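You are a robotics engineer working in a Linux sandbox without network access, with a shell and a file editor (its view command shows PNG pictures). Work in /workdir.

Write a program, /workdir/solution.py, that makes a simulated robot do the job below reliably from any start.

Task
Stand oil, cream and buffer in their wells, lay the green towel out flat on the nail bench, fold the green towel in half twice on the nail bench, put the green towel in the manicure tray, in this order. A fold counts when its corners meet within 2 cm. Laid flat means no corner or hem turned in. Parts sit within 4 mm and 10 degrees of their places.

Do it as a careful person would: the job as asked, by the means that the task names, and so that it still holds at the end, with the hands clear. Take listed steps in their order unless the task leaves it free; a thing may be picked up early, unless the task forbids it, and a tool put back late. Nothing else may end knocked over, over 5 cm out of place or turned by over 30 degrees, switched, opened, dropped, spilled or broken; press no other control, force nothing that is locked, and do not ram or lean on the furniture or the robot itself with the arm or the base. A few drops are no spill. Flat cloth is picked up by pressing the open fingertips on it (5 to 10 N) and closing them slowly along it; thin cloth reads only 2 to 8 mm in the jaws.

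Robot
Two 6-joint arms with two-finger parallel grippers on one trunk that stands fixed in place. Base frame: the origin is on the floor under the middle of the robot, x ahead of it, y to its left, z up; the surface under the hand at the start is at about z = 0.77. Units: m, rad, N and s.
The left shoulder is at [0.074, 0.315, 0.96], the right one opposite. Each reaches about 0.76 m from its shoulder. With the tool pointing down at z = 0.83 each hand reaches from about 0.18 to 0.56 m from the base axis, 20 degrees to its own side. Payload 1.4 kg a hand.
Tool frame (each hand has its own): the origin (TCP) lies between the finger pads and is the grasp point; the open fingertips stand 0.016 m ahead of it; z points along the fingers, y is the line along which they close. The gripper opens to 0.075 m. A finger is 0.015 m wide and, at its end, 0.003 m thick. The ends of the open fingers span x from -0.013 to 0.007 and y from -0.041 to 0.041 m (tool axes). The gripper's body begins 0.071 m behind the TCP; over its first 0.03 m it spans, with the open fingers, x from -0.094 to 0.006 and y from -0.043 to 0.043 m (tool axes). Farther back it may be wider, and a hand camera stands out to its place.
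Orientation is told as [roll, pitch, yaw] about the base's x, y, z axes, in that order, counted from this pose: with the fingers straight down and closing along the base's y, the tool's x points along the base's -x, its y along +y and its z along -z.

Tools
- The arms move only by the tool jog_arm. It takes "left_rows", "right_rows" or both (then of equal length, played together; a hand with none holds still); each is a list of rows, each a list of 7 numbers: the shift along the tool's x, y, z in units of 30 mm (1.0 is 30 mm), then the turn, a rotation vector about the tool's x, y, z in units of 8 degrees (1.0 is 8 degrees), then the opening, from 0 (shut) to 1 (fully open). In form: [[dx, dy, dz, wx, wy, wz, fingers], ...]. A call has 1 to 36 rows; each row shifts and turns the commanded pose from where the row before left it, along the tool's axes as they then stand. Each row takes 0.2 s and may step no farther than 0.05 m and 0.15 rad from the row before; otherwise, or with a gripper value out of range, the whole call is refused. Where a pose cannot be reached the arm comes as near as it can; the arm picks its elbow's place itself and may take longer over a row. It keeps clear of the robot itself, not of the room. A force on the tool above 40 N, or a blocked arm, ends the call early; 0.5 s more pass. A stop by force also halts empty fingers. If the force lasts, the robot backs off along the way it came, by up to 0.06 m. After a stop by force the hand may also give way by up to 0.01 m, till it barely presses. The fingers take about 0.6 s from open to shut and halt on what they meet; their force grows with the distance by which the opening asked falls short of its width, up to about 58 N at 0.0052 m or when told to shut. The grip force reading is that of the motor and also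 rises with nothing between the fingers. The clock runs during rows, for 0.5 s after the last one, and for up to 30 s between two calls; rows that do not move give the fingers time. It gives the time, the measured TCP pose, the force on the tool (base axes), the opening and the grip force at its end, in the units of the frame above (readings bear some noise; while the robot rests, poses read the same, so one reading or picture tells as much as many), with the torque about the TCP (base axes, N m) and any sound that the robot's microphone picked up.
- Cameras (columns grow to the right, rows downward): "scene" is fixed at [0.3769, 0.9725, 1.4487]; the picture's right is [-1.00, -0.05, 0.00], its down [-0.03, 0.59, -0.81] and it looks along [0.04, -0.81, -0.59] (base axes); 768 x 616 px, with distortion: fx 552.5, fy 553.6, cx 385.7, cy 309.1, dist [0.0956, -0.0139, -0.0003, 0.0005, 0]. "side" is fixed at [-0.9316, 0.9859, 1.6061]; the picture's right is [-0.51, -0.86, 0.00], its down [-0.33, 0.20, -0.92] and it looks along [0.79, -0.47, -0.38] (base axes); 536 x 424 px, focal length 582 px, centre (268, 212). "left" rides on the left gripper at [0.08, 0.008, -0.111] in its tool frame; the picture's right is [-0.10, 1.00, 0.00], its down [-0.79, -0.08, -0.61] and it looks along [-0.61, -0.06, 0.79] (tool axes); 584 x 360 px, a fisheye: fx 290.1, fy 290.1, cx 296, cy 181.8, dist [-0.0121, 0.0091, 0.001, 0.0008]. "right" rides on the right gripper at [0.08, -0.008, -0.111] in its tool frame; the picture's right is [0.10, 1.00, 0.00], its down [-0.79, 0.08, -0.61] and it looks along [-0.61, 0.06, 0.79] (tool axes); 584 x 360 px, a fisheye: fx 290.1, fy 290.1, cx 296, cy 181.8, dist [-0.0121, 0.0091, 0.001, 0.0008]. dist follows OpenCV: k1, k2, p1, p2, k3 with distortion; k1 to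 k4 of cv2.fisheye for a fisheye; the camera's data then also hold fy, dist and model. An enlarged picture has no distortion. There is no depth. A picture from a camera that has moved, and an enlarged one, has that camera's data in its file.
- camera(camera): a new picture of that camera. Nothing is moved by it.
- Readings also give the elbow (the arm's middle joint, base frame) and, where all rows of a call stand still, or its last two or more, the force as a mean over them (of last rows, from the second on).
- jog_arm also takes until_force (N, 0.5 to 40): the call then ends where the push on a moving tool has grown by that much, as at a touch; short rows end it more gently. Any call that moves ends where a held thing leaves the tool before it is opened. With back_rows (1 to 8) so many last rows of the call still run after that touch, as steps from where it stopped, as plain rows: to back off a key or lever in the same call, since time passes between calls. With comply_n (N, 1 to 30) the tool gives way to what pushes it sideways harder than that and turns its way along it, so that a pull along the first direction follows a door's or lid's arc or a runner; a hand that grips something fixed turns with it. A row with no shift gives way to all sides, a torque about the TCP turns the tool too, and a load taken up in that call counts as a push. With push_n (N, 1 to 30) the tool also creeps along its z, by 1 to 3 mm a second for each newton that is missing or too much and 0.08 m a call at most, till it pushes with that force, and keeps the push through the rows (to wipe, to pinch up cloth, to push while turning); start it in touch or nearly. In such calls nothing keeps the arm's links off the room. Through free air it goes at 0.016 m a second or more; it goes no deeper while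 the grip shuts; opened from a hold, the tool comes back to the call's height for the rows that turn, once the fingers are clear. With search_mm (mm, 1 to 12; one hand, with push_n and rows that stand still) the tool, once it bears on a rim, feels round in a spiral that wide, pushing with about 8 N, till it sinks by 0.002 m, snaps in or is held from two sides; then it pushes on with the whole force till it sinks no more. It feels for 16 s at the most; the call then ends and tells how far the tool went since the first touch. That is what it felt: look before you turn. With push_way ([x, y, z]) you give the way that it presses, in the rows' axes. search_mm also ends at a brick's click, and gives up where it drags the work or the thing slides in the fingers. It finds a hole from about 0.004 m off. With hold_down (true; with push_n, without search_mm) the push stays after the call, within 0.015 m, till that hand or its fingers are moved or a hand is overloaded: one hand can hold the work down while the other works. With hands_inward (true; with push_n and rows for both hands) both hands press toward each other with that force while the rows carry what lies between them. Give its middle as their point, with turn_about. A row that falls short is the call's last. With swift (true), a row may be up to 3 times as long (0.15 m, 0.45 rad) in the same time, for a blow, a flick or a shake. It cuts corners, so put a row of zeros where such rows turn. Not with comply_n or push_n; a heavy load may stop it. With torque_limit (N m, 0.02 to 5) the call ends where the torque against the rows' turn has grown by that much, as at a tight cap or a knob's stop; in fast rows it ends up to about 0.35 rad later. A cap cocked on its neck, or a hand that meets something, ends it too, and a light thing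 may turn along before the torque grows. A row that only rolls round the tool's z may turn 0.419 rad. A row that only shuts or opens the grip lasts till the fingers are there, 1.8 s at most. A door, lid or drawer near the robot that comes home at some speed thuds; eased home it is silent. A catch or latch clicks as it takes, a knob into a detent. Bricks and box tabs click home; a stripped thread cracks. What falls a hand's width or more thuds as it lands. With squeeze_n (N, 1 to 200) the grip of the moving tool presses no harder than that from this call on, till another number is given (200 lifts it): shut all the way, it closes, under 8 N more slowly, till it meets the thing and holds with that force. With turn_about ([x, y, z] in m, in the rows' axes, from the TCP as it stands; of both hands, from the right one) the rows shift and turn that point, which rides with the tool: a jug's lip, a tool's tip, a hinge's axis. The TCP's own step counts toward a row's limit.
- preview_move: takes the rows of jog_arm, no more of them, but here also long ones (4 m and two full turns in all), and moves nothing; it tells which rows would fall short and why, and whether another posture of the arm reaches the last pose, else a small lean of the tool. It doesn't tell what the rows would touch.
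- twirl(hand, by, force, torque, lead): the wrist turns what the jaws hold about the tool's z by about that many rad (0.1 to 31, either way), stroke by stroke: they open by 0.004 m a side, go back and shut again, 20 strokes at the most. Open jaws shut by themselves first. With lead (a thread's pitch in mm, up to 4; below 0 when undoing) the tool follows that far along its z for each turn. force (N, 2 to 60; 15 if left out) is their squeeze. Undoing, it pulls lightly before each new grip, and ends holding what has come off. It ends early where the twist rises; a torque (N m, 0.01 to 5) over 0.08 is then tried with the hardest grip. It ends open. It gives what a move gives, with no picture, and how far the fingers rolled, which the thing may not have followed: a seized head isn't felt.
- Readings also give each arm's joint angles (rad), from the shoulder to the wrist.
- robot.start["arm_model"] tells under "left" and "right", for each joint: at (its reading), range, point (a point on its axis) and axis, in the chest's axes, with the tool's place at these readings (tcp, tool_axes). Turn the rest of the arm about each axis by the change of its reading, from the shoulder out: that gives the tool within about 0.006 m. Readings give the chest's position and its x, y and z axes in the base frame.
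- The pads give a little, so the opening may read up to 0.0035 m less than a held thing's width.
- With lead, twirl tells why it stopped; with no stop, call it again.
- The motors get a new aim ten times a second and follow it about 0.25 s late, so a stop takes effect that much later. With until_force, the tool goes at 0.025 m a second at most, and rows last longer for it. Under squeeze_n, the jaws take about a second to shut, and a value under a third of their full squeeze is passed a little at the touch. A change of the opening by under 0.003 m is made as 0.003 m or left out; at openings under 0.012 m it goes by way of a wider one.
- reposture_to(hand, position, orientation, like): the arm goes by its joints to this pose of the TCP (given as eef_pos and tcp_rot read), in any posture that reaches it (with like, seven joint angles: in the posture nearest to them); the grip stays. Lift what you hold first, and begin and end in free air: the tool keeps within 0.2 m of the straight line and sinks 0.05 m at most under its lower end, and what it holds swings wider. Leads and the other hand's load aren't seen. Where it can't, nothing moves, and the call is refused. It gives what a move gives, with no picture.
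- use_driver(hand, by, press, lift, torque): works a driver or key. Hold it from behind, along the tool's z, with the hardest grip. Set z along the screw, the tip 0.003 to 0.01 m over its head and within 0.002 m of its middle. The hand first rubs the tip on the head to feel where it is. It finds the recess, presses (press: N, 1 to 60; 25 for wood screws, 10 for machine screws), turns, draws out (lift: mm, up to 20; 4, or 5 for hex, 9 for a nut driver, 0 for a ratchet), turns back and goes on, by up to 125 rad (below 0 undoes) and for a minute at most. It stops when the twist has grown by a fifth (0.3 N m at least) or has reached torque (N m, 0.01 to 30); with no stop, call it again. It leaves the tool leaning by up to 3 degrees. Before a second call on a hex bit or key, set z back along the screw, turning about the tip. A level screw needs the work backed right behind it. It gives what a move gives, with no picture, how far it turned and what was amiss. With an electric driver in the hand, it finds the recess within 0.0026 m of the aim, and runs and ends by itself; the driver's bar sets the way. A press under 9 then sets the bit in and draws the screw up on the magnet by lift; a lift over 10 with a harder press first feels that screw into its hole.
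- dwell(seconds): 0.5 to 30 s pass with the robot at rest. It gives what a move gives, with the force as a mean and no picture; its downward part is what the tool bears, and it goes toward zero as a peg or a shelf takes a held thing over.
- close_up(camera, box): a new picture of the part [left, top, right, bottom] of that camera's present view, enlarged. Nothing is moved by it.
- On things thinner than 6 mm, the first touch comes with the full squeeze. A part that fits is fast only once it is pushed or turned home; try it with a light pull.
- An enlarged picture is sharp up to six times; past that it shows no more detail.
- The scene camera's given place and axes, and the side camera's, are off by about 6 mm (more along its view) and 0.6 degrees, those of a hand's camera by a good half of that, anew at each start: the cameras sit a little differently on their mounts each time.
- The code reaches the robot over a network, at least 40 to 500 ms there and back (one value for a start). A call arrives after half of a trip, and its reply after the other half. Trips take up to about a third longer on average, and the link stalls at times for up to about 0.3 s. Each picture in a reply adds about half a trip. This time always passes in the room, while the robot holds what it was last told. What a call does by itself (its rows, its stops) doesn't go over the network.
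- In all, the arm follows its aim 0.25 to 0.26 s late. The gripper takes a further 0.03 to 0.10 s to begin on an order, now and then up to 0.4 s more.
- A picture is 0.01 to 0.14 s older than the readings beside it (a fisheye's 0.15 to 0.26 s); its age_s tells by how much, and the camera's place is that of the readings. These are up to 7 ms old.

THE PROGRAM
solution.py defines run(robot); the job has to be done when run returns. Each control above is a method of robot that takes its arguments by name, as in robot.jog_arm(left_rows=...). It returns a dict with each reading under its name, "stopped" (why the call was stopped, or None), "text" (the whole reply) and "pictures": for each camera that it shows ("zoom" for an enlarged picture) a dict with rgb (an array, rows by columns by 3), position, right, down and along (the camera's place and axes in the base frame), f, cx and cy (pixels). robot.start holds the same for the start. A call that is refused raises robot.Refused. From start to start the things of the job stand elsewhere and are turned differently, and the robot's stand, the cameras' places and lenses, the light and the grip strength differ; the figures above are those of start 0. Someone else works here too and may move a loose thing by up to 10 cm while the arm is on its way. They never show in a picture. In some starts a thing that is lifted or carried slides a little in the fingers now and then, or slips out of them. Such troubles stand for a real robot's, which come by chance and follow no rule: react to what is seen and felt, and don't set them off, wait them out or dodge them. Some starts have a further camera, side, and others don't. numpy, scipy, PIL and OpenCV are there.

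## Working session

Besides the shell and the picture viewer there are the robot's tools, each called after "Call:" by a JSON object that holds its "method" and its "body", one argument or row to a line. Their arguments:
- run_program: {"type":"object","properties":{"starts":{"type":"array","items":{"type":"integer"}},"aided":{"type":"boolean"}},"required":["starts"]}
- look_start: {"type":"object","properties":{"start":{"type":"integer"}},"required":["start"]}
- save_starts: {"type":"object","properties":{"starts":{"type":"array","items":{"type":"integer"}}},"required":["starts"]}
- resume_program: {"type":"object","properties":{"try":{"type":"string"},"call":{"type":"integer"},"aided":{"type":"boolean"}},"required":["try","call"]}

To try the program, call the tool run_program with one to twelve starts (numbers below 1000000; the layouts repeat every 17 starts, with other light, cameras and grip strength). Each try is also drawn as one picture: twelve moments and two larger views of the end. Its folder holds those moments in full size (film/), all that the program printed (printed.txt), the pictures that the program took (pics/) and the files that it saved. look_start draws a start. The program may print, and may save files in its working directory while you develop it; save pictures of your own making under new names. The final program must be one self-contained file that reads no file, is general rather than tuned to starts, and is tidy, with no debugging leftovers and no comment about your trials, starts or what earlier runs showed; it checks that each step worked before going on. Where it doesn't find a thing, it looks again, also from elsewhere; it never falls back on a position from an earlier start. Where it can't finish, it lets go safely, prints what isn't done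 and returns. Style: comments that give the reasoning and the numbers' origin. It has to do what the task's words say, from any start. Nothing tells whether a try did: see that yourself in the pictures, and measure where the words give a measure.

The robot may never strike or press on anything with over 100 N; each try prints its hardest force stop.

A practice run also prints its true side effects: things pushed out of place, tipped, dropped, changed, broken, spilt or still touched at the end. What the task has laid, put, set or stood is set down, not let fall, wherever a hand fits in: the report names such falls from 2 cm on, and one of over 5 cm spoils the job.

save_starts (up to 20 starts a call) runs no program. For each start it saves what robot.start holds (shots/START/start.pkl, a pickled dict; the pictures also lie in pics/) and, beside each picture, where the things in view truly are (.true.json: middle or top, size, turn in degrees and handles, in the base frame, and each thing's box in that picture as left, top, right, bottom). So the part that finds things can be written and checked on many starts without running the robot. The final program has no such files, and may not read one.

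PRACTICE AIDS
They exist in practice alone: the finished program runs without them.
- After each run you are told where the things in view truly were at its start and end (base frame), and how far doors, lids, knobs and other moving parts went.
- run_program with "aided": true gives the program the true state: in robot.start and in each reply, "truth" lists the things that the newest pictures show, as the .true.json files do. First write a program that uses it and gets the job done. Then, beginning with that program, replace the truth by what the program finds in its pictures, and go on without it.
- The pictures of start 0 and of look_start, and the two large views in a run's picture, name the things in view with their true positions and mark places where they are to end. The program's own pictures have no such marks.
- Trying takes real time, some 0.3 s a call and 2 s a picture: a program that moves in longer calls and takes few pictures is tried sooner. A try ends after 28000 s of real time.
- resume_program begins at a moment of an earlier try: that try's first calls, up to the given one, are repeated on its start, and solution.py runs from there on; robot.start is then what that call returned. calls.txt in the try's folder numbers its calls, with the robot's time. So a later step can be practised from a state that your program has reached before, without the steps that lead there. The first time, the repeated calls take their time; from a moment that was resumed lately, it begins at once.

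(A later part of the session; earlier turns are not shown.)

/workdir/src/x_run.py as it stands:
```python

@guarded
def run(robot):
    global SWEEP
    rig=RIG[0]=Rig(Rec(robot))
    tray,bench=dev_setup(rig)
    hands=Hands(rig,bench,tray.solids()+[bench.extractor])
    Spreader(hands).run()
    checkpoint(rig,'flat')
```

```bash
cd /workdir && ls src && wc -l src/*.py && cat build.sh && cat src/a_head.py src/b_arm.py src/c_rig.py
```

```text
a_head.py
b_arm.py
c_rig.py
d_view.py
e_tray.py
f_cal.py
g_bench.py
g_items.py
h_cloth.py
i_pinch.py
j_spread.py
k_fold.py
x_arm.py
x_dev.py
x_exp.py
x_f1.py
x_f2.py
x_f3.py
x_f4.py
x_f5.py
x_fr.py
x_lib.py
x_none.py
x_p1.py
x_pv.py
x_run.py
x_vis.py
    77 src/a_head.py
   225 src/b_arm.py
   186 src/c_rig.py
   115 src/d_view.py
   169 src/e_tray.py
   114 src/f_cal.py
    37 src/g_bench.py
   296 src/g_items.py
    82 src/h_cloth.py
   219 src/i_pinch.py
   174 src/j_spread.py
   146 src/k_fold.py
    20 src/x_arm.py
   116 src/x_dev.py
    39 src/x_exp.py
    76 src/x_f1.py
    65 src/x_f2.py
    80 src/x_f3.py
    73 src/x_f4.py
    39 src/x_f5.py
    19 src/x_fr.py
    52 src/x_lib.py
     0 src/x_none.py
    12 src/x_p1.py
    38 src/x_pv.py
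     9 src/x_run.py
    77 src/x_vis.py
  2555 total
#!/bin/bash
cd /workdir; cat src/[a-w]_*.py src/x_dev.py ${@:-src/x_run.py} > solution.py; python3 -m py_compile solution.py && date
"""Stand oil, cream and buffer in their wells; lay the green towel flat, fold it twice, put it in the tray."""
import copy
import itertools

import cv2
import numpy as np
from scipy import ndimage
from scipy.optimize import least_squares
from scipy.spatial.transform import Rotation

BENCH_Z = 0.77      # the task's height of the bench; the calibration makes it exact
UP = np.array([0.0, 0.0, 1.0])
DOWN = np.diag([-1.0, 1.0, -1.0])   # the tool's axes at roll = pitch = yaw = 0
TIP = np.array([0.0, 0.0, 0.016])   # the fingertips, in the tool's axes
HANDS = ("left", "right")


class Trouble(Exception):
    """A step cannot be completed."""


class Lost(Trouble):
    """A thing is not where it should be, or no longer in the fingers: the step has to start afresh."""


def unit(v):
    v = np.asarray(v, float)
    return v / (np.linalg.norm(v, axis=-1, keepdims=True) + 1e-12)


def wrap(angle, period=2 * np.pi):
    return (angle + period / 2) % period - period / 2


def rot_x(a):
    c, s = np.cos(a), np.sin(a)
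    return np.array([[1, 0, 0], [0, c, -s], [0, s, c]])


def rot_y(a):
    c, s = np.cos(a), np.sin(a)
    return np.array([[c, 0, s], [0, 1, 0], [-s, 0, c]])


def rot_z(a):
    c, s = np.cos(a), np.sin(a)
    return np.array([[c, -s, 0], [s, c, 0], [0, 0, 1]])


def rot_vec(w):
    return Rotation.from_rotvec(w).as_matrix()


def vec_of(R):
    return Rotation.from_matrix(R).as_rotvec()


def aim(yaw=0.0, lean=0.0, roll=0.0):
    """Tool axes: rolled about the fingers' own line, leant away from the camera's side, then yawed."""
    return rot_z(yaw) @ rot_y(-lean) @ rot_z(roll) @ DOWN


def at(xy, z):
    return np.array([xy[0], xy[1], z], float)


def heading(v):
    return np.arctan2(v[1], v[0])


def way(angle):
    return np.array([np.cos(angle), np.sin(angle)])


def dist(a, b):
    return float(np.linalg.norm(np.asarray(a, float) - np.asarray(b, float)))


# ---------------------------------------------------------------------------------------------- arms

class Chain:
    """Closed-form kinematics of one arm, with its sizes taken from the robot's own arm model.

    The joints are a turret, three parallel pitch joints, a side tilt and a roll whose axis meets the tilt's.
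    Angles count from: arm plane ahead, upper arm upright, each link in line with the one before it.
    """

    USED = [0, 1, 3, 4, 5, 6]   # the model lists a seventh joint that does not move

    def __init__(self, model, chest):
        point = np.array(model["point"])[self.USED] + chest
        axis = unit(np.array(model["axis"])[self.USED])
        tcp, R = np.array(model["tcp"]) + chest, np.array(model["tool_axes"]).T
        wrist = point[5] + axis[5] * np.dot(point[4] - point[5], axis[5])
        self.base = at(point[0], point[1][2])
        self.ahead = dist(point[1][:2], point[0][:2])
        self.links = [dist(point[1], point[2]), dist(point[2], point[3]), dist(point[3], wrist)]
        self.tcp = R.T @ (tcp - wrist)
        q = self.solve(tcp, R)
        self.sign = np.sign(np.sum(self.jacobian(q)[3:].T * axis, axis=1))
        self.zero = q - self.sign * np.array(model["at"])[self.USED]
        self.low, self.high = np.sort(self.sign[:, None] * np.array(model["range"])[self.USED]
                                      + self.zero[:, None], axis=1).T

    def angles(self, readings):
        return self.sign * np.array(readings)[self.USED] + self.zero

    def frames(self, q):
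        """The joints' points from the turret to the wrist, and the axes of the last link and of the tool."""
        turret = rot_z(q[0])
        points = [self.base, self.base + turret[:, 0] * self.ahead]
        for length, pitch in zip(self.links, np.cumsum(q[1:4])):
            link = turret @ rot_y(pitch)
            points.append(points[-1] + link[:, 2] * length)
        return points, link, link @ rot_x(q[4]) @ rot_z(q[5])

    def pose(self, q):
        points, _, R = self.frames(q)
        return points[-1] + R @ self.tcp, R

    def jacobian(self, q):
        points, link, R = self.frames(q)
        axes = np.array([UP, link[:, 1], link[:, 1], link[:, 1], link[:, 0], R[:, 2]])
        levers = points[-1] + R @ self.tcp - np.array(points + points[-1:])
        return np.vstack([np.cross(axes, levers).T, axes.T])

    def solve(self, p, R):
        """Elbow-up angles for a pose; beyond the reach the elbow's angle comes out negative."""
        wrist = p - R @ self.tcp - self.base
        turret = heading(wrist)
        M = rot_z(-turret) @ R
        pitch = np.arctan2(M[0, 2], M[2, 2]) % (2 * np.pi)
        N = rot_y(-pitch) @ M
        a, b, c = self.links
        x = np.hypot(wrist[0], wrist[1]) - self.ahead - c * np.sin(pitch)
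        z = wrist[2] - c * np.cos(pitch)
        cos_elbow = (x * x + z * z - a * a - b * b) / (2 * a * b)
        elbow = np.arccos(max(cos_elbow, -1.0)) if cos_elbow <= 1 else 1 - cos_elbow
        shoulder = np.arctan2(x, z) - np.arctan2(b * np.sin(elbow), a + b * np.cos(elbow))
        return np.array([turret, shoulder, elbow, wrap(pitch - shoulder - elbow),
                         np.arctan2(-N[1, 2], N[2, 2]), np.arctan2(-N[0, 1], N[0, 0])])


def hand_blocks(gap):
    """Corners (tool axes) of convex blocks round each finger, the body, the wrist and the camera.

    Sizes are the task's, with the fingers' taper and the camera's box taken from pictures.
    """
    finger = np.array([[0.007, 0, 0.016], [-0.013, 0, 0.016], [0.007, 0.004, 0.016], [-0.013, 0.004, 0.016],
                       [0, 0, -0.071], [-0.085, 0, -0.071], [-0.005, 0.03, -0.06], [-0.08, 0.03, -0.06]])
    boxes = [((0.006, -0.094), (-0.046, 0.046), (-0.071, -0.101)), ((-0.008, -0.08), (-0.036, 0.036), (-0.101, -0.2)),
             ((0.07, 0.092), (-0.018, 0.018), (-0.101, -0.123)), ((0.0, 0.07), (-0.012, 0.012), (-0.11, -0.125))]
    return ([(finger + [0, gap / 2, 0]) * [1, side, 1] for side in (-1, 1)]
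            + [np.array(list(itertools.product(*box))) for box in boxes])


def hand_points(p, R, gap):
    """Points, a centimetre apart at the most, on all edges and diagonals of the hand's blocks."""
    first, second = np.triu_indices(8, 1)
    t = np.linspace(0, 1, 11)[:, None, None]
    return p + np.vstack([(t * b[first] + (1 - t) * b[second]).reshape(-1, 3) for b in hand_blocks(gap)]) @ R.T


class Solid:
    """An upright obstacle: a rectangle of these half sides, rounded out by a radius, up to a top."""

    def __init__(self, xy, top, half=(0.0, 0.0), yaw=0.0, radius=0.0):
        self.xy, self.top, self.half, self.R, self.radius = np.array(xy[:2]), top, half, rot_z(yaw)[:2, :2], radius

    def distance(self, points):
        beside = np.maximum(abs((points[:, :2] - self.xy) @ self.R) - self.half, 0)
        return np.maximum(np.hypot(*beside.T) - self.radius, points[:, 2] - self.top).min()


def clearance(points, solids):
    return min((solid.distance(points) for solid in solids), default=1.0)


HAND = np.vstack(hand_blocks(0.075))
# The wrist's motor, from the wrist's point and in the last link's axes, as measured in pictures of the arm.
MOTOR = np.array(list(itertools.product((-0.105, 0.035), (-0.036, 0.036), (-0.04, 0.04))))


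class Arm:
    """One arm: what it reads, where it truly is, and what it was last told.

    The readings differ from the truth by an offset in each joint and a shift of the whole arm, both found by
    calibrate(). Friction makes each joint rest a little behind its command, on the side it came from.
    """

    PLAY = np.array([5, 17, 18, 14, 12, 11]) * 1e-3     # rad: measured lag of each joint behind its command
    SAG = np.array([0, 2, -5, 2, 0, 0]) * 1e-3          # rad: the part of that lag that gravity gives
    MARGIN = np.array([0.1, 0.1, 0.1, 0.05, 0.1, 0.06])  # rad kept from the joints' ends, room for the lead
    STRAIGHT = 0.25                                     # rad: a straighter elbow is too near the singularity

    def __init__(self, name, start):
        self.name = name
        self.side = 1 if name == "left" else -1
        self.chain = Chain(start["arm_model"][name], np.array(start["chest position"]))
        self.offset, self.shift = np.zeros(6), np.zeros(3)
        self.mount_turn, self.mount_shift = np.zeros(3), np.zeros(3)
        self.fence = np.array([9.0, 9.0])   # the near right corner (x, y) of the ground that the mirror takes
        self.sides = np.zeros(6)            # the side of its play on which each joint's command lies
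        self.read(start)
        self.command = self.q.copy()
        self.grip = min(self.gap / 0.075, 1.0)

    def read(self, reply):
        self.reading = (np.array(reply[self.name + "_eef_pos"]),
                        Rotation.from_euler("xyz", reply[self.name + "_tcp_rot"]).as_matrix() @ DOWN)
        self.q = self.chain.angles(reply[self.name + "_joint angles"])
        p, R = self.chain.pose(self.q)
        # The pose is read with more digits than the angles, so it refines them.
        miss = np.r_[self.reading[0] - p, 0.2 * vec_of(self.reading[1] @ R.T)]
        J = self.chain.jacobian(self.q) * np.array([1, 1, 1, 0.2, 0.2, 0.2])[:, None]
        self.q = self.q + np.linalg.solve(J.T @ J + 0.002 * np.eye(6), J.T @ miss)
        self.gap = reply[self.name + "_opening"]
        self.force = np.array(reply[self.name + "_contact_force"])

    def pose(self, q=None):
        """The true pose of the TCP."""
        p, R = self.chain.pose((self.q if q is None else q) + self.offset)
        return p + self.shift, R

    def solve(self, p, R):
        """The readings at which the TCP truly has this pose."""
        return self.chain.solve(np.asarray(p) - self.shift, R) - self.offset

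    def trespass(self, q):
        """How far the hand or the wrist reaches over the fence, whose side slants so that paths can round it."""
        points, link, R = self.chain.frames(q + self.offset)
        body = points[-1] + self.shift + np.vstack([(self.chain.tcp + HAND) @ R.T, MOTOR @ link.T])
        return np.max(body[:, 0] - self.fence[0] - 2 * np.maximum(self.fence[1] - body[:, 1], 0))

    def room(self, p, R):
        """How far (rad) the pose keeps from the joints' limits and the fence; negative if it is not to be had."""
        q = self.solve(p, R)
        joints = min(np.min(q - self.chain.low - self.MARGIN), np.min(self.chain.high - self.MARGIN - q),
                     q[2] - self.STRAIGHT)
        return joints if joints < 0 else min(joints, -5 * self.trespass(q))

    def outward(self, p):
        """The heading from the turret to a point: the yaw at which the arm reaches farthest."""
        return heading(np.asarray(p)[:2] - self.chain.base[:2])

    def least_lean(self, p, yaw, least=0.0, most=1.6):
        """The smallest lean at which the tool reaches p with this yaw, or None."""
        for lean in np.arange(least, most + 1e-6, 0.025):
            if self.room(p, aim(yaw, lean)) > 0.02:
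                return lean
        return None

    def tool_at(self, tip, yaw, least=0.0):
        """Axes that bring the fingertips to a place, as upright as may be; the yaw gives way if it must."""
        out = self.outward(tip)
        for share in (1, 0.8, 0.6, 0.4, 0.2, 0):
            for lean in np.arange(least, 1.6, 0.025):
                R = aim(out + share * wrap(yaw - out), lean)
                # Leant far over, the camera hangs lower than the fingertips.
                if self.room(tip - R @ TIP, R) > 0.02 and tip[2] + (R @ [0.092, 0, -0.117])[2] > BENCH_Z + 0.012:
                    return R
        raise Lost("a place is out of the %s arm's reach" % self.name)

    def view_of(self, xy, yaw):
        """A pose from which the hand's camera sees a place on the bench from 0.3 m above it."""
        for lean, ahead in itertools.product(np.arange(0, 1.0, 0.05), (0.36, 0.2)):
            R = aim(yaw, lean)
            # Up to 0.55 rad ahead of the fingers' own line, nothing of the hand is in the camera's way.
            p = at(xy[:2] - way(yaw) * 0.3 * np.tan(lean + ahead), BENCH_Z + 0.3) - R @ [0.08, 0, -0.111]
            if self.room(p, R) > 0.02:
                return p, R
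        raise Lost("the %s hand cannot look there" % self.name)

    def yaw(self):
        return heading(self.pose()[1][:, 1]) - np.pi / 2

    def lean(self):
        return np.arccos(np.clip(-self.pose()[1][2, 2], -1, 1))

    def tip(self):
        p, R = self.pose()
        return p + R @ TIP

    def lead(self, path):
        """Commands for a path of angles: each joint is told to run ahead by its play, the way it moves."""
        ahead = np.clip(self.command - self.q - self.SAG, -1.4 * self.PLAY, 1.4 * self.PLAY)
        before, commands = self.q, []
        for q in path:
            step = q - before
            goal = np.sign(step) * np.maximum(0.85 * self.PLAY, np.sign(step) * ahead)
            ahead = ahead + np.clip(goal - ahead, -8 * abs(step), 8 * abs(step))
            commands.append(self.limited(q + ahead + self.SAG))
            before = q
        return commands

    def limited(self, q):
        return np.clip(q, np.maximum(self.chain.low + 0.015, [-9, -9, 0.12, -9, -9, -9]), self.chain.high - 0.015)

    def row(self, q0, q1, grip):
        (p0, R0), (p1, R1) = self.chain.pose(q0), self.chain.pose(q1)
        return [*(R0.T @ (p1 - p0) / 0.03).tolist(), *(np.degrees(vec_of(R0.T @ R1)) / 8).tolist(), float(grip)]


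class Rig:
    """Both arms and the cameras, in true base coordinates."""

    ROW_TIME = 0.2

    def __init__(self, robot):
        self.robot = robot
        self.left, self.right = self.arms = [Arm(name, robot.start) for name in HANDS]
        self.scene_turn, self.scene_shift = np.zeros(3), np.zeros(3)
        self.scene_frame = View(robot.start["pictures"]["scene"])
        self.reply = robot.start

    def other(self, arm):
        return self.right if arm is self.left else self.left

    def take(self, reply):
        self.reply = reply
        for arm in self.arms:
            arm.read(reply)

    def play(self, commands, grips=None, **options):
        """Send joint commands, one per row. Returns None, or why the call ended early."""
        count = max(len(c) for c in commands.values())
        plan = {arm: [arm.command] + list(c) + [c[-1]] * (count - len(c)) for arm, c in commands.items()}
        rows = {arm: [] for arm in plan}
        ends = []
        for k in range(count):
            # A row may be 0.05 m and 0.15 rad long; both hands' rows are split alike to stay in step.
            whole = [arm.row(qs[k], qs[k + 1], 0) for arm, qs in plan.items()]
            parts = int(max(max(np.linalg.norm(r[:3]) * 0.03 / 0.047, np.linalg.norm(r[3:6]) * 8 / 8.2)
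                            for r in whole)) + 1
            for part in range(parts):
                ends.append({arm: qs[k] + (qs[k + 1] - qs[k]) * (part + 1) / parts for arm, qs in plan.items()})
                for arm, qs in plan.items():
                    grip = grips[arm][k] if grips and arm in grips else arm.grip
                    rows[arm].append(arm.row(qs[k] + (qs[k + 1] - qs[k]) * part / parts, ends[-1][arm], grip))
        for first in range(0, len(ends), 36):
            last = min(first + 36, len(ends))
            self.take(self.robot.jog_arm(**{arm.name + "_rows": r[first:last] for arm, r in rows.items()}, **options))
            short = [value for key, value in self.reply.items() if "out of reach" in key]
            for arm in plan:
                arm.command, arm.grip = ends[last - 1][arm], rows[arm][last - 1][6]
            if self.reply["stopped"] or short:
                # The robot has put the command back to about where the tool is.
                for arm in plan:
                    arm.command = arm.q + arm.SAG
                log("stopped:", self.reply["stopped"] or short)
                return self.reply["stopped"] or short[0]
        return None

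    def follow(self, paths, rest=1, free=True, **options):
        """Run paths of joint angles, one set per row, with the lead that cancels friction."""
        commands = {arm: arm.lead(list(path) + [path[-1]] * rest) for arm, path in paths.items()}
        before = {arm: arm.q for arm in paths}
        stopped = self.play(commands, **options)
        if free and not stopped:
            for arm, path in paths.items():
                # A joint that ended in a clear move rests one play behind its command. That tells where the
                # command really is, which stops and pushes change without saying by how much.
                step = path[-1] - ([before[arm]] + list(path))[max(len(path) - 3, 0)]
                likely = arm.q + arm.SAG + np.sign(step) * arm.PLAY
                arm.command = arm.command + 0.6 * (abs(step) > 0.02) * (likely - arm.command)
                arm.sides = np.clip((arm.command - arm.q - arm.SAG) / arm.PLAY, -1, 1)
        return stopped

    def move(self, goals, speed=0.2, joints=False, **options):
        """Move to a pose (position, axes), or through a list of poses, for each arm in goals, in step."""
        goals = {arm: [arm.pose()] + (goal if isinstance(goal, list) else [goal]) for arm, goal in goals.items()}
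        legs = max(len(g) for g in goals.values()) - 1
        goals = {arm: g + [g[-1]] * (legs + 1 - len(g)) for arm, g in goals.items()}
        lengths = [max(max(dist(g[k][0], g[k + 1][0]), 0.3 * np.linalg.norm(vec_of(g[k][1].T @ g[k + 1][1])))
                       for g in goals.values()) + 1e-6 for k in range(legs)]
        marks = np.r_[0, np.cumsum(lengths)]
        count = int(np.ceil(marks[-1] / (speed * self.ROW_TIME)))
        paths = {arm: [] for arm in goals}
        for s in np.interp(np.linspace(0, marks[-1], count + 1)[1:], marks, np.arange(legs + 1)):
            k = min(int(s), legs - 1)
            for arm, g in goals.items():
                (p0, R0), (p1, R1), t = g[k], g[k + 1], s - k
                if joints:
                    q = (1 - t) * arm.solve(p0, R0) + t * arm.solve(p1, R1)
                else:
                    q = arm.solve((1 - t) * np.asarray(p0) + t * np.asarray(p1), R0 @ rot_vec(t * vec_of(R0.T @ R1)))
                over = arm.trespass(q)
                if over > 0:
                    p, R = arm.pose(q)
                    q = arm.solve(p - [over, 0, 0], R)
                paths[arm].append(q)
        for arm, path in paths.items():
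            beyond = max(np.abs(arm.limited(q) - q).max() for q in path)
            if beyond > 0.06:
                raise Lost("a pose is out of the %s arm's reach" % arm.name)
            paths[arm] = [arm.limited(q) for q in path]
        return self.follow(paths, **options)

    def settle(self, goals, within=0.002, tries=4):
        """Repeat small corrections until each tool is within this distance of its goal; a degree counts as 1 mm."""
        for _ in range(tries):
            off = {arm: (p, R) for arm, (p, R) in goals.items()
                   if max(dist(arm.pose()[0], p), 0.057 * np.linalg.norm(vec_of(arm.pose()[1].T @ R))) > within}
            if not off or self.move(off, speed=0.1):
                return

    def inch(self, arm, steps):
        """Urge some joints on by a few mrad and let the others rest. Joints stick and slip, so this has to be repeated."""
        sides = np.sign(steps)
        self.play({arm: [arm.command + 0.6 * arm.PLAY * (sides - arm.sides) + steps] * 2})
        arm.sides = sides

    def fingers(self, openings, rows=1, **options):
        """Set the fingers (1 is fully open) over so many rows, without moving."""
        return self.play({arm: [arm.command] * rows for arm in openings},
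                         {arm: np.linspace(arm.grip, to, rows + 1)[1:] for arm, to in openings.items()}, **options)

    def park(self, *arms):
        """Swing the arms out to the sides, behind the bench's front edge, where they hide nothing."""
        goals = {}
        for arm in arms or self.arms:
            goal = np.array([0.2, 0.53 * arm.side, 1.02]), aim(0.9 * arm.side, 0.25)
            if dist(arm.pose()[0], goal[0]) > 0.03:
                goals[arm] = goal
        if goals:
            self.travel(goals)

    def travel(self, goals, height=0.94, **options):
        """Go to far poses by way of a height that clears everything on the bench in front of the mirror."""
        paths = {}
        for arm, (p1, R1) in goals.items():
            p0, R0 = arm.pose()
            paths[arm] = [self.raised(arm, p0, R0, height), self.raised(arm, p1, R1, height), (p1, R1)]
        return self.move(paths, joints=True, speed=0.22, **options)

    @staticmethod
    def raised(arm, p, R, height):
        """The pose lifted to a height; leant outward and drawn in as far as the arm needs to get there."""
        if p[2] >= height:
            return p, R
        out = at(unit((p - arm.chain.base)[:2]), 0)
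        for more in np.linspace(0, 1, 21):
            for back in np.linspace(0, 0.1 * more, 3):
                pose = at(p, height) - back * out, rot_vec(more * np.cross(out, UP)) @ R
                if arm.room(*pose) > 0:
                    return pose
        return p, R

    def look(self, arm=None, at_points=None):
        """A picture from an arm's camera or the scene camera, enlarged to these points if some are given."""
        name = arm.name if arm else "scene"
        if at_points is None:
            picture = self.robot.camera(camera=name)["pictures"][name]
        else:
            frame = self.placed(self.scene_frame.copy(), None) if arm is None else self.hand_frame(arm)
            uv, size = frame.project(at_points), np.array(frame.rgb.shape[1::-1])
            low, high = np.clip(uv.min(0), 0, size - 60), np.clip(uv.max(0), 60, size)
            box = [int(low[0]), int(low[1]), int(high[0]), int(high[1])]
            picture = self.robot.close_up(camera=name, box=box)["pictures"]["zoom"]
        return self.placed(View(picture), arm)

    def hand_frame(self, arm):
        """The view that the arm's camera has now, without taking a picture."""
        start = self.robot.start
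        view = View(start["pictures"][arm.name])
        p, R = Arm(arm.name, start).reading
        view.p, view.R = arm.reading[0] + arm.reading[1] @ R.T @ (view.p - p), arm.reading[1] @ R.T @ view.R
        return self.placed(view, arm)

    def placed(self, view, arm):
        """Put a picture's camera where the calibration says it truly is."""
        view.arm = arm
        if arm is None:
            view.given = view.p, view.R
        else:
            p, R = arm.reading
            view.q, view.given = arm.q, (R.T @ (view.p - p), R.T @ view.R)
        view.p, view.R = self.camera_pose(view)
        view.hands = [(a.pose(), a.gap) for a in self.arms]
        return view

    def camera_pose(self, view):
        p, R = view.given
        if view.arm is None:
            return p + self.scene_shift, rot_vec(self.scene_turn) @ R
        tcp, axes = view.arm.pose(view.q)
        return tcp + axes @ (p + view.arm.mount_shift), axes @ rot_vec(view.arm.mount_turn) @ R
```

```bash
cd /workdir && cat src/h_cloth.py src/i_pinch.py
```

```text
# -------------------------------------------------------------------------------------- seeing the towel

LONG, SHORT = 0.40, 0.27    # the towel's sides, measured in pictures of it lying flat
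CLOTH_Z = BENCH_Z + 0.003   # the top of one layer


def greenness(view):
    """Above zero on the towel. Its green exceeds its red by 6 to 25 %; on wood, white and grey it does not."""
    r, g, b = np.moveaxis(blurred(view.rgb, 0.8), -1, 0)
    return np.minimum((g - r) / (g + r + 20), (g - b) / (g + b + 20) + 0.02) - 0.02


class Cloth:
    """The towel's outline from above, as far as some pictures show it."""

    plan = Plan((0.12, -0.72), (0.9, 0.66), 0.0015)

    def __init__(self, views, z=CLOTH_Z):
        # Each spot is taken from the nearest camera that sees it.
        nearest, green = np.full(self.plan.shape, np.inf), np.full(self.plan.shape, np.nan)
        for view in views:
            image = self.plan.draw(view, np.where(view.hidden(), np.float32("nan"), greenness(view)), z, np.nan)
            away = np.where(np.isnan(image), np.inf, np.linalg.norm(self.plan.xy - view.p[:2], axis=-1))
            green, nearest = np.where(away < nearest, image, green), np.minimum(away, nearest)
        self.views, self.z = views, z  #DEV
        self.unseen = ndimage.binary_dilation(np.isnan(green), iterations=2)
        green = ndimage.binary_opening(green > 0, iterations=1)
        # A finger may cut the towel in two in the picture, so pieces count as one across narrow hidden strips.
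        near = ndimage.distance_transform_edt(~green) < 0.03 / self.plan.step
        labels, count = ndimage.label(green | (near & self.unseen))
        sizes = np.bincount(labels[green], minlength=count + 1)
        self.mask = ndimage.binary_fill_holes(green & (labels == np.argmax(sizes)))
        self.area = self.mask.sum() * self.plan.step ** 2
        self.inside = ndimage.distance_transform_edt(self.mask) * self.plan.step
        bare = ndimage.binary_dilation(~self.mask & ~self.unseen, iterations=2)
        self.outline = self.plan.xy[self.mask & bare & (self.inside < 1.1 * self.plan.step)]

    def extreme(self, direction, near=None, within=1.0):
        """The outline's farthest point in a direction, of those within some distance of a place."""
        points = self.outline
        if near is not None:
            points = points[np.linalg.norm(points - near, axis=1) < within]
        if len(points) < 20:
            raise Lost("the towel is not where it was expected")
        reach = points @ unit(direction)
        return points[reach > reach.max() - 0.001].mean(0)

    def border(self, xy, direction, band):
        """Where the towel ends on a line from a place on it, from the outline within a band on either side of it."""
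        along, aside = ((self.outline - xy) @ np.c_[direction, way(heading(direction) + np.pi / 2)]).T
        ends = along[(abs(aside) < band) & (along > 0.02)]
        if len(ends) < 8:
            raise Lost("the towel is not where it was expected")
        return xy + direction * np.median(ends)

    def centre(self, xy, direction, band):
        """The middle between the towel's two borders on a line."""
        return (self.border(xy, direction, band) + self.border(xy, -direction, band)) / 2

    def rectangle(self):
        """The corners of the least rectangle round the towel: near left, near right, far right, far left."""
        if len(self.outline) < 20:
            raise Lost("the towel is not in sight")
        box = cv2.boxPoints(cv2.minAreaRect((self.outline * 1000).astype(np.float32))) / 1000
        box = box[np.argsort([heading(c - box.mean(0)) for c in box])]
        return np.roll(box, -np.argmax(box @ [-1, 1]), axis=0)

    def shortfall(self, corners):
        """How far the bare bench reaches into a rectangle, at the worst place."""
        depth = np.full(self.plan.shape, np.inf)
        for a, b in zip(corners, np.roll(corners, -1, axis=0)):
            depth = np.minimum(depth, (self.plan.xy - a) @ way(heading(b - a) + np.pi / 2))
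        return depth[~self.mask & ~self.unseen].max()

    def is_corner(self, point):
        """Whether the outline makes about a right angle at a point, as a corner that lies free does."""
        ring = [point + radius * way(a) for radius in (0.03, 0.05) for a in np.radians(np.arange(0, 360, 2))]
        angle = 360 * np.mean(self.plan.value(self.mask, ring))
        log('  angle', mm(point), round(angle), 'true off', mm(off_corner(point)))
        return 65 < angle < 110


# ------------------------------------------------------------------------------------- handling the towel

class Hands:
    """The moves that the work on the towel is made of. Places are those of the fingertips."""

    EMPTY = 0.0012      # shut on nothing the jaws read 0; each layer of towel adds 1.8 mm
    MOST_LEAN = 0.75    # rad: with the tips on the bench, more lean would bring the camera within 2 cm of it
    PRESS = 0.014       # the arm gives about 2 mm to a newton, so this much lag is the 5 to 10 N a pinch needs
    OPENING = 0.048     # the towel is too stiff to buckle between fingers much closer than this

    def __init__(self, rig, bench, solids):
        self.rig, self.bench, self.solids = rig, bench, solids
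        self.holding = {}   # for each arm that holds the towel: where it was pinched, from the corner
        self.pinched = {}   # for each arm: where its fingertips last shut

    @staticmethod
    def pose(tip, R):
        return np.asarray(tip) - R @ TIP, R

    def travel(self, goals, height=0.94):
        if self.rig.travel(goals, height=height, rest=2):
            raise Lost("an arm was stopped on its way")

    def survey(self, places, z=CLOTH_Z, yaw=None):
        """Look at a place on the bench with each of these arms, from 0.3 m above it."""
        goals = {}
        for arm, xy in places.items():
            arm.grip, goals[arm] = 1.0, arm.view_of(xy, arm.outward(xy) if yaw is None else yaw)
        self.travel(goals)
        return Cloth([self.rig.look(arm) for arm in goals], z)

    def overview(self):
        """The towel as the scene camera sees it, with the arms out of the way."""
        self.rig.park()
        return Cloth([self.rig.look(None, [self.bench.place(u, v) for u in (-0.05, 0.42) for v in (-0.55, 0.3)])])

    def grasp(self, arm, cloth, point, opening, chord, margin=0.007):
        """A pinch as near to a point as both fingertips still stand on the towel, closing along a chord if it can."""
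        around = point + Plan((-0.06, -0.06), (0.06, 0.06), 0.001).xy.reshape(-1, 2)
        options = []
        for turn in np.radians(np.arange(-60, 61, 15)):
            yaw = wrap(heading(chord) + np.pi / 2 + turn - arm.outward(point), np.pi) + arm.outward(point)
            tips = [around + k * way(yaw + np.pi / 2) * (opening / 2 + 0.002) for k in (-1, 0, 1)]
            inside = np.min([np.minimum(cloth.plan.value(cloth.inside, xy), xy[:, 0] - self.bench.edge - 0.004)
                             for xy in tips], 0)
            far = np.linalg.norm(around - point, axis=1) + (inside < margin)
            xy = around[np.argmin(far)]
            for lean in np.arange(0, self.MOST_LEAN, 0.025) if far.min() < 1 else ():
                poses = [self.pose(at(xy + shift * unit(chord), BENCH_Z + h), aim(yaw, lean))
                         for shift in (0, opening / 2 + 0.01) for h in (-0.01, 0.1)]
                if min(arm.room(*pose) for pose in poses) > 0.02:
                    if clearance(hand_points(poses[0][0] + 0.01 * UP, poses[0][1], opening), self.solids) > 0.004:
                        options.append((far.min() + 0.02 * lean + 0.03 * abs(turn), xy, aim(yaw, lean)))
                    break
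        if not options:
            raise Lost("the %s hand finds no pinch there" % arm.name)
        return min(options, key=lambda option: option[0])[1:]

    def pinch(self, cloth, wanted):
        """Pinch up the towel at corners.

        wanted gives for each arm the corner, the way it points, and the way the towel will be stretched from it.
        """
        rig = self.rig
        for attempt in range(3):
            opening = self.OPENING + 0.01 * attempt
            todo = {arm: want for arm, want in wanted.items() if arm not in self.holding}
            above = {}
            for arm, (corner, _, chord) in todo.items():
                xy, R = self.grasp(arm, cloth, corner, opening, chord)
                arm.grip, above[arm] = opening / 0.075, self.pose(at(xy, BENCH_Z + 0.07), R)
            self.travel(above, 0 if attempt else 0.92)
            plans, offsets = {}, {}
            for arm, (corner, pointing, chord) in todo.items():
                near = Cloth([rig.look(arm)])
                corner = near.extreme(pointing, corner, 0.06)
                xy, R = self.grasp(arm, near, corner, opening, chord)
                # The finger on the towel's side stays put and the other one sweeps the corner toward it.
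                sweep = unit(R[:2, 1]) * np.dot(R[:2, 1], unit(chord)) * opening / 2
                plans[arm], offsets[arm] = (xy, R, sweep), xy + sweep - corner
                log(' corner', arm.name, mm(corner), 'true off', mm(off_corner(corner)), 'pinch off', mm(xy - corner), 'taken', mm(offsets[arm]))
            self.holding.update({arm: offsets[arm] for arm in self.take(plans)})
            if all(arm in self.holding for arm in wanted):
                return
        raise Lost("the towel does not come up in the fingers")

    def take(self, plans, press=PRESS, z=CLOTH_Z, within=0.003):
        """Press the open fingertips on the towel, shut them slowly and lift a little. Returns the arms that hold it.

        plans gives for each arm the place, the tool's axes, and how far the hand moves while it shuts.
        """
        rig = self.rig
        poses = lambda height: {arm: self.pose(at(xy, z + height), R) for arm, (xy, R, _) in plans.items()}
        rig.move(poses(0.015), speed=0.12)
        rig.settle(poses(0.015), within, 2)
        self.press(poses(0), press)
        for a in plans: log(' press', a.name, mm(a.tip() - at(plans[a][0], BENCH_Z)), a.force, 'lean %.0f yaw %.0f open %.0f' % (np.degrees(a.lean()), np.degrees(a.yaw()), a.gap * 1000))
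        # Rows that only shut the fingers wait for them by themselves; after rows that also move, they need time.
        waits = 3 if any(np.any(sweep) for _, _, sweep in plans.values()) else 1
        commands, grips, shares = {}, {}, np.r_[np.linspace(0.1, 0.8, 8), np.ones(waits)]
        for arm, (_, _, sweep) in plans.items():
            p, R = arm.pose()
            step = arm.solve(p + at(sweep, -0.001), R) - arm.q
            commands[arm] = [arm.command + step * t for t in shares]
            grips[arm] = arm.grip * (1 - shares)
        stopped = rig.play(commands, grips)
        for _ in range(3):
            stopped = stopped and rig.fingers({arm: 0.0 for arm in plans})
        self.pinched = {arm: arm.tip()[:2] for arm in plans}
        for a in plans: log(' shut', a.name, mm(a.tip() - at(plans[a][0], BENCH_Z)), mm(a.gap), snap(rig, 'shut', a))
        rig.move({arm: self.pose(arm.tip() + [0, 0, 0.025], R) for arm, (_, R, _) in plans.items()}, speed=0.1)
        log(' took', [(a.name, mm(a.gap)) for a in plans], tw())
        return [arm for arm in plans if arm.gap > self.EMPTY]

    def press(self, poses, lag):
        """Go down until each tool trails its command by this much, wherever the surface turns out to be."""
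        paths = {arm: [arm.solve(p + [0, 0, z], R) for z in np.linspace(0.011, -lag, 6)] for arm, (p, R) in poses.items()}
        self.rig.follow(paths, free=False)
        depth = {arm: lag for arm in poses}
        for _ in range(3):
            more = {}
            for arm, (p, R) in poses.items():
                missing = lag - (arm.pose()[0][2] - (p[2] - depth[arm]))
                if missing > 0.003:
                    step = arm.solve(p - [0, 0, depth[arm] + missing], R) - arm.solve(p - [0, 0, depth[arm]], R)
                    more[arm], depth[arm] = [arm.command + step] * 2, depth[arm] + missing
            if not more or self.rig.play(more):
                return

    def carry(self, routes, speed=0.2, rest=1):
        """Move the fingertips through places, each given with the yaw wanted there (None: the arm's own line)."""
        goals = {}
        for arm, route in routes.items():
            goals[arm], p0, yaw0, lean0 = [], arm.tip(), arm.yaw(), arm.lean()
            for leg, (p1, yaw1) in enumerate(route):
                yaw1 = yaw0 + wrap((arm.outward(p1) if yaw1 is None else yaw1) - yaw0)
                for t in np.linspace(0, 1, 7)[1:]:
                    tip = p0 + t * (np.asarray(p1) - p0)
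                    R = arm.tool_at(tip, yaw0 + t * (yaw1 - yaw0), lean0 * (1 - t) * (leg == 0))
                    goals[arm].append(self.pose(tip, R))
                p0, yaw0 = np.asarray(p1), yaw1
        self.convey(goals, speed, rest)

    def convey(self, goals, speed, rest=1):
        """Move through poses with the towel in the fingers."""
        stopped = self.rig.move(goals, speed=speed, rest=rest)
        if any(arm.gap < self.EMPTY for arm in self.holding):
            raise Lost("the towel slipped from the fingers")
        if stopped:
            raise Lost("a move with the towel was stopped")

    def steady(self, arm, tips, yaw):
        """The most upright axes with which the fingertips reach all these places, so that what they hold is not tilted."""
        return aim(yaw, self.least_lean(arm, [(tip, yaw, 0.0) for tip in tips]))

    @staticmethod
    def tilted(yaw, lean, tilt):
        """Tool axes that are leant, and then tilted toward the side of the left finger."""
        return rot_z(yaw) @ rot_x(tilt) @ aim(0, lean)

    def least_lean(self, arm, stops):
        """The least lean that does for all these places of the fingertips, each with its yaw and tilt."""
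        for lean in np.arange(0, self.MOST_LEAN, 0.025):
            if min(arm.room(*self.pose(tip, self.tilted(yaw, lean, tilt))) for tip, yaw, tilt in stops) > 0.02:
                return lean
        raise Lost("a place is out of the %s arm's reach" % arm.name)

    def slanted(self, arm, tip, R, least=0.0):
        """The tool's pose with the fingertips at a place, tilted outward from these axes as little as the arm needs."""
        for tilt in np.arange(least, 1.2, 0.02):
            pose = self.pose(tip, rot_y(-tilt) @ R)
            if arm.room(*pose) > 0.02:
                return pose
        raise Lost("a place is out of the %s arm's reach" % arm.name)

    def span(self, length):
        """The distance between the hands at which a hem of this length, held at its corners, is just taut."""
        return length - sum(np.linalg.norm(offset) for offset in self.holding.values())

    def stretched(self, span, stations, speed=0.15, rest=1, middle=0.0):
        """Carry the towel through places (u, h) with the hands side by side, so far apart."""
        # Beyond 0.18 m from the bench's middle a hand would meet the extractor or the tray.
        self.carry({arm: [(self.bench.place(u, middle + arm.side * min(span / 2, 0.18), h), 0.0) for u, h in stations]
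                    for arm in self.rig.arms}, speed, rest)

    def release(self, arms, opening=0.026, toward=None, away=(0, 0, 0)):
        """Open the fingers, draw them away and lift them clear.

        A hand for which toward has a direction moves that way as it opens, so that its other finger stays put.
        """
        rig, commands, grips = self.rig, {}, {}
        for arm in arms:
            p, R = arm.pose()
            side = np.sign(np.dot(R[:, 1], toward[arm])) if toward else 0
            step = arm.solve(p + side * R[:, 1] * opening / 2, R) - arm.q
            commands[arm] = arm.lead([arm.q + step * t for t in np.linspace(0, 1, 6)[1:]])
            grips[arm] = np.linspace(0, opening / 0.075, 6)[1:]
            self.holding.pop(arm, None)
        if rig.play(commands, grips):
            rig.fingers({arm: opening / 0.075 for arm in arms})
        if any(away): log(' open', tw(), snap(rig, 'open', arms[0]))
        poses = {arm: (arm.pose()[0] + away, arm.pose()[1]) for arm in arms}
        rig.move({arm: [(p, R), rig.raised(arm, p, R, p[2] + 0.07)] for arm, (p, R) in poses.items()}, speed=0.15)

    def put_down(self):
        """Lower whatever is still held onto the middle of the bench and let go."""
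        self.holding = {arm: np.zeros(2) for arm in self.rig.arms if self.EMPTY < arm.gap < 0.03 and arm.grip < 0.1}
        arms = list(self.holding)
        if len(arms) == 1:
            self.rig.park(self.rig.other(arms[0]))
        try:
            if arms:
                self.carry({arm: [(self.bench.place(0.14, 0.12 * arm.side, 0.03), None)] for arm in arms})
        except Lost:
            pass    # it is being let go anyway
        if arms:
            self.release(arms)
```

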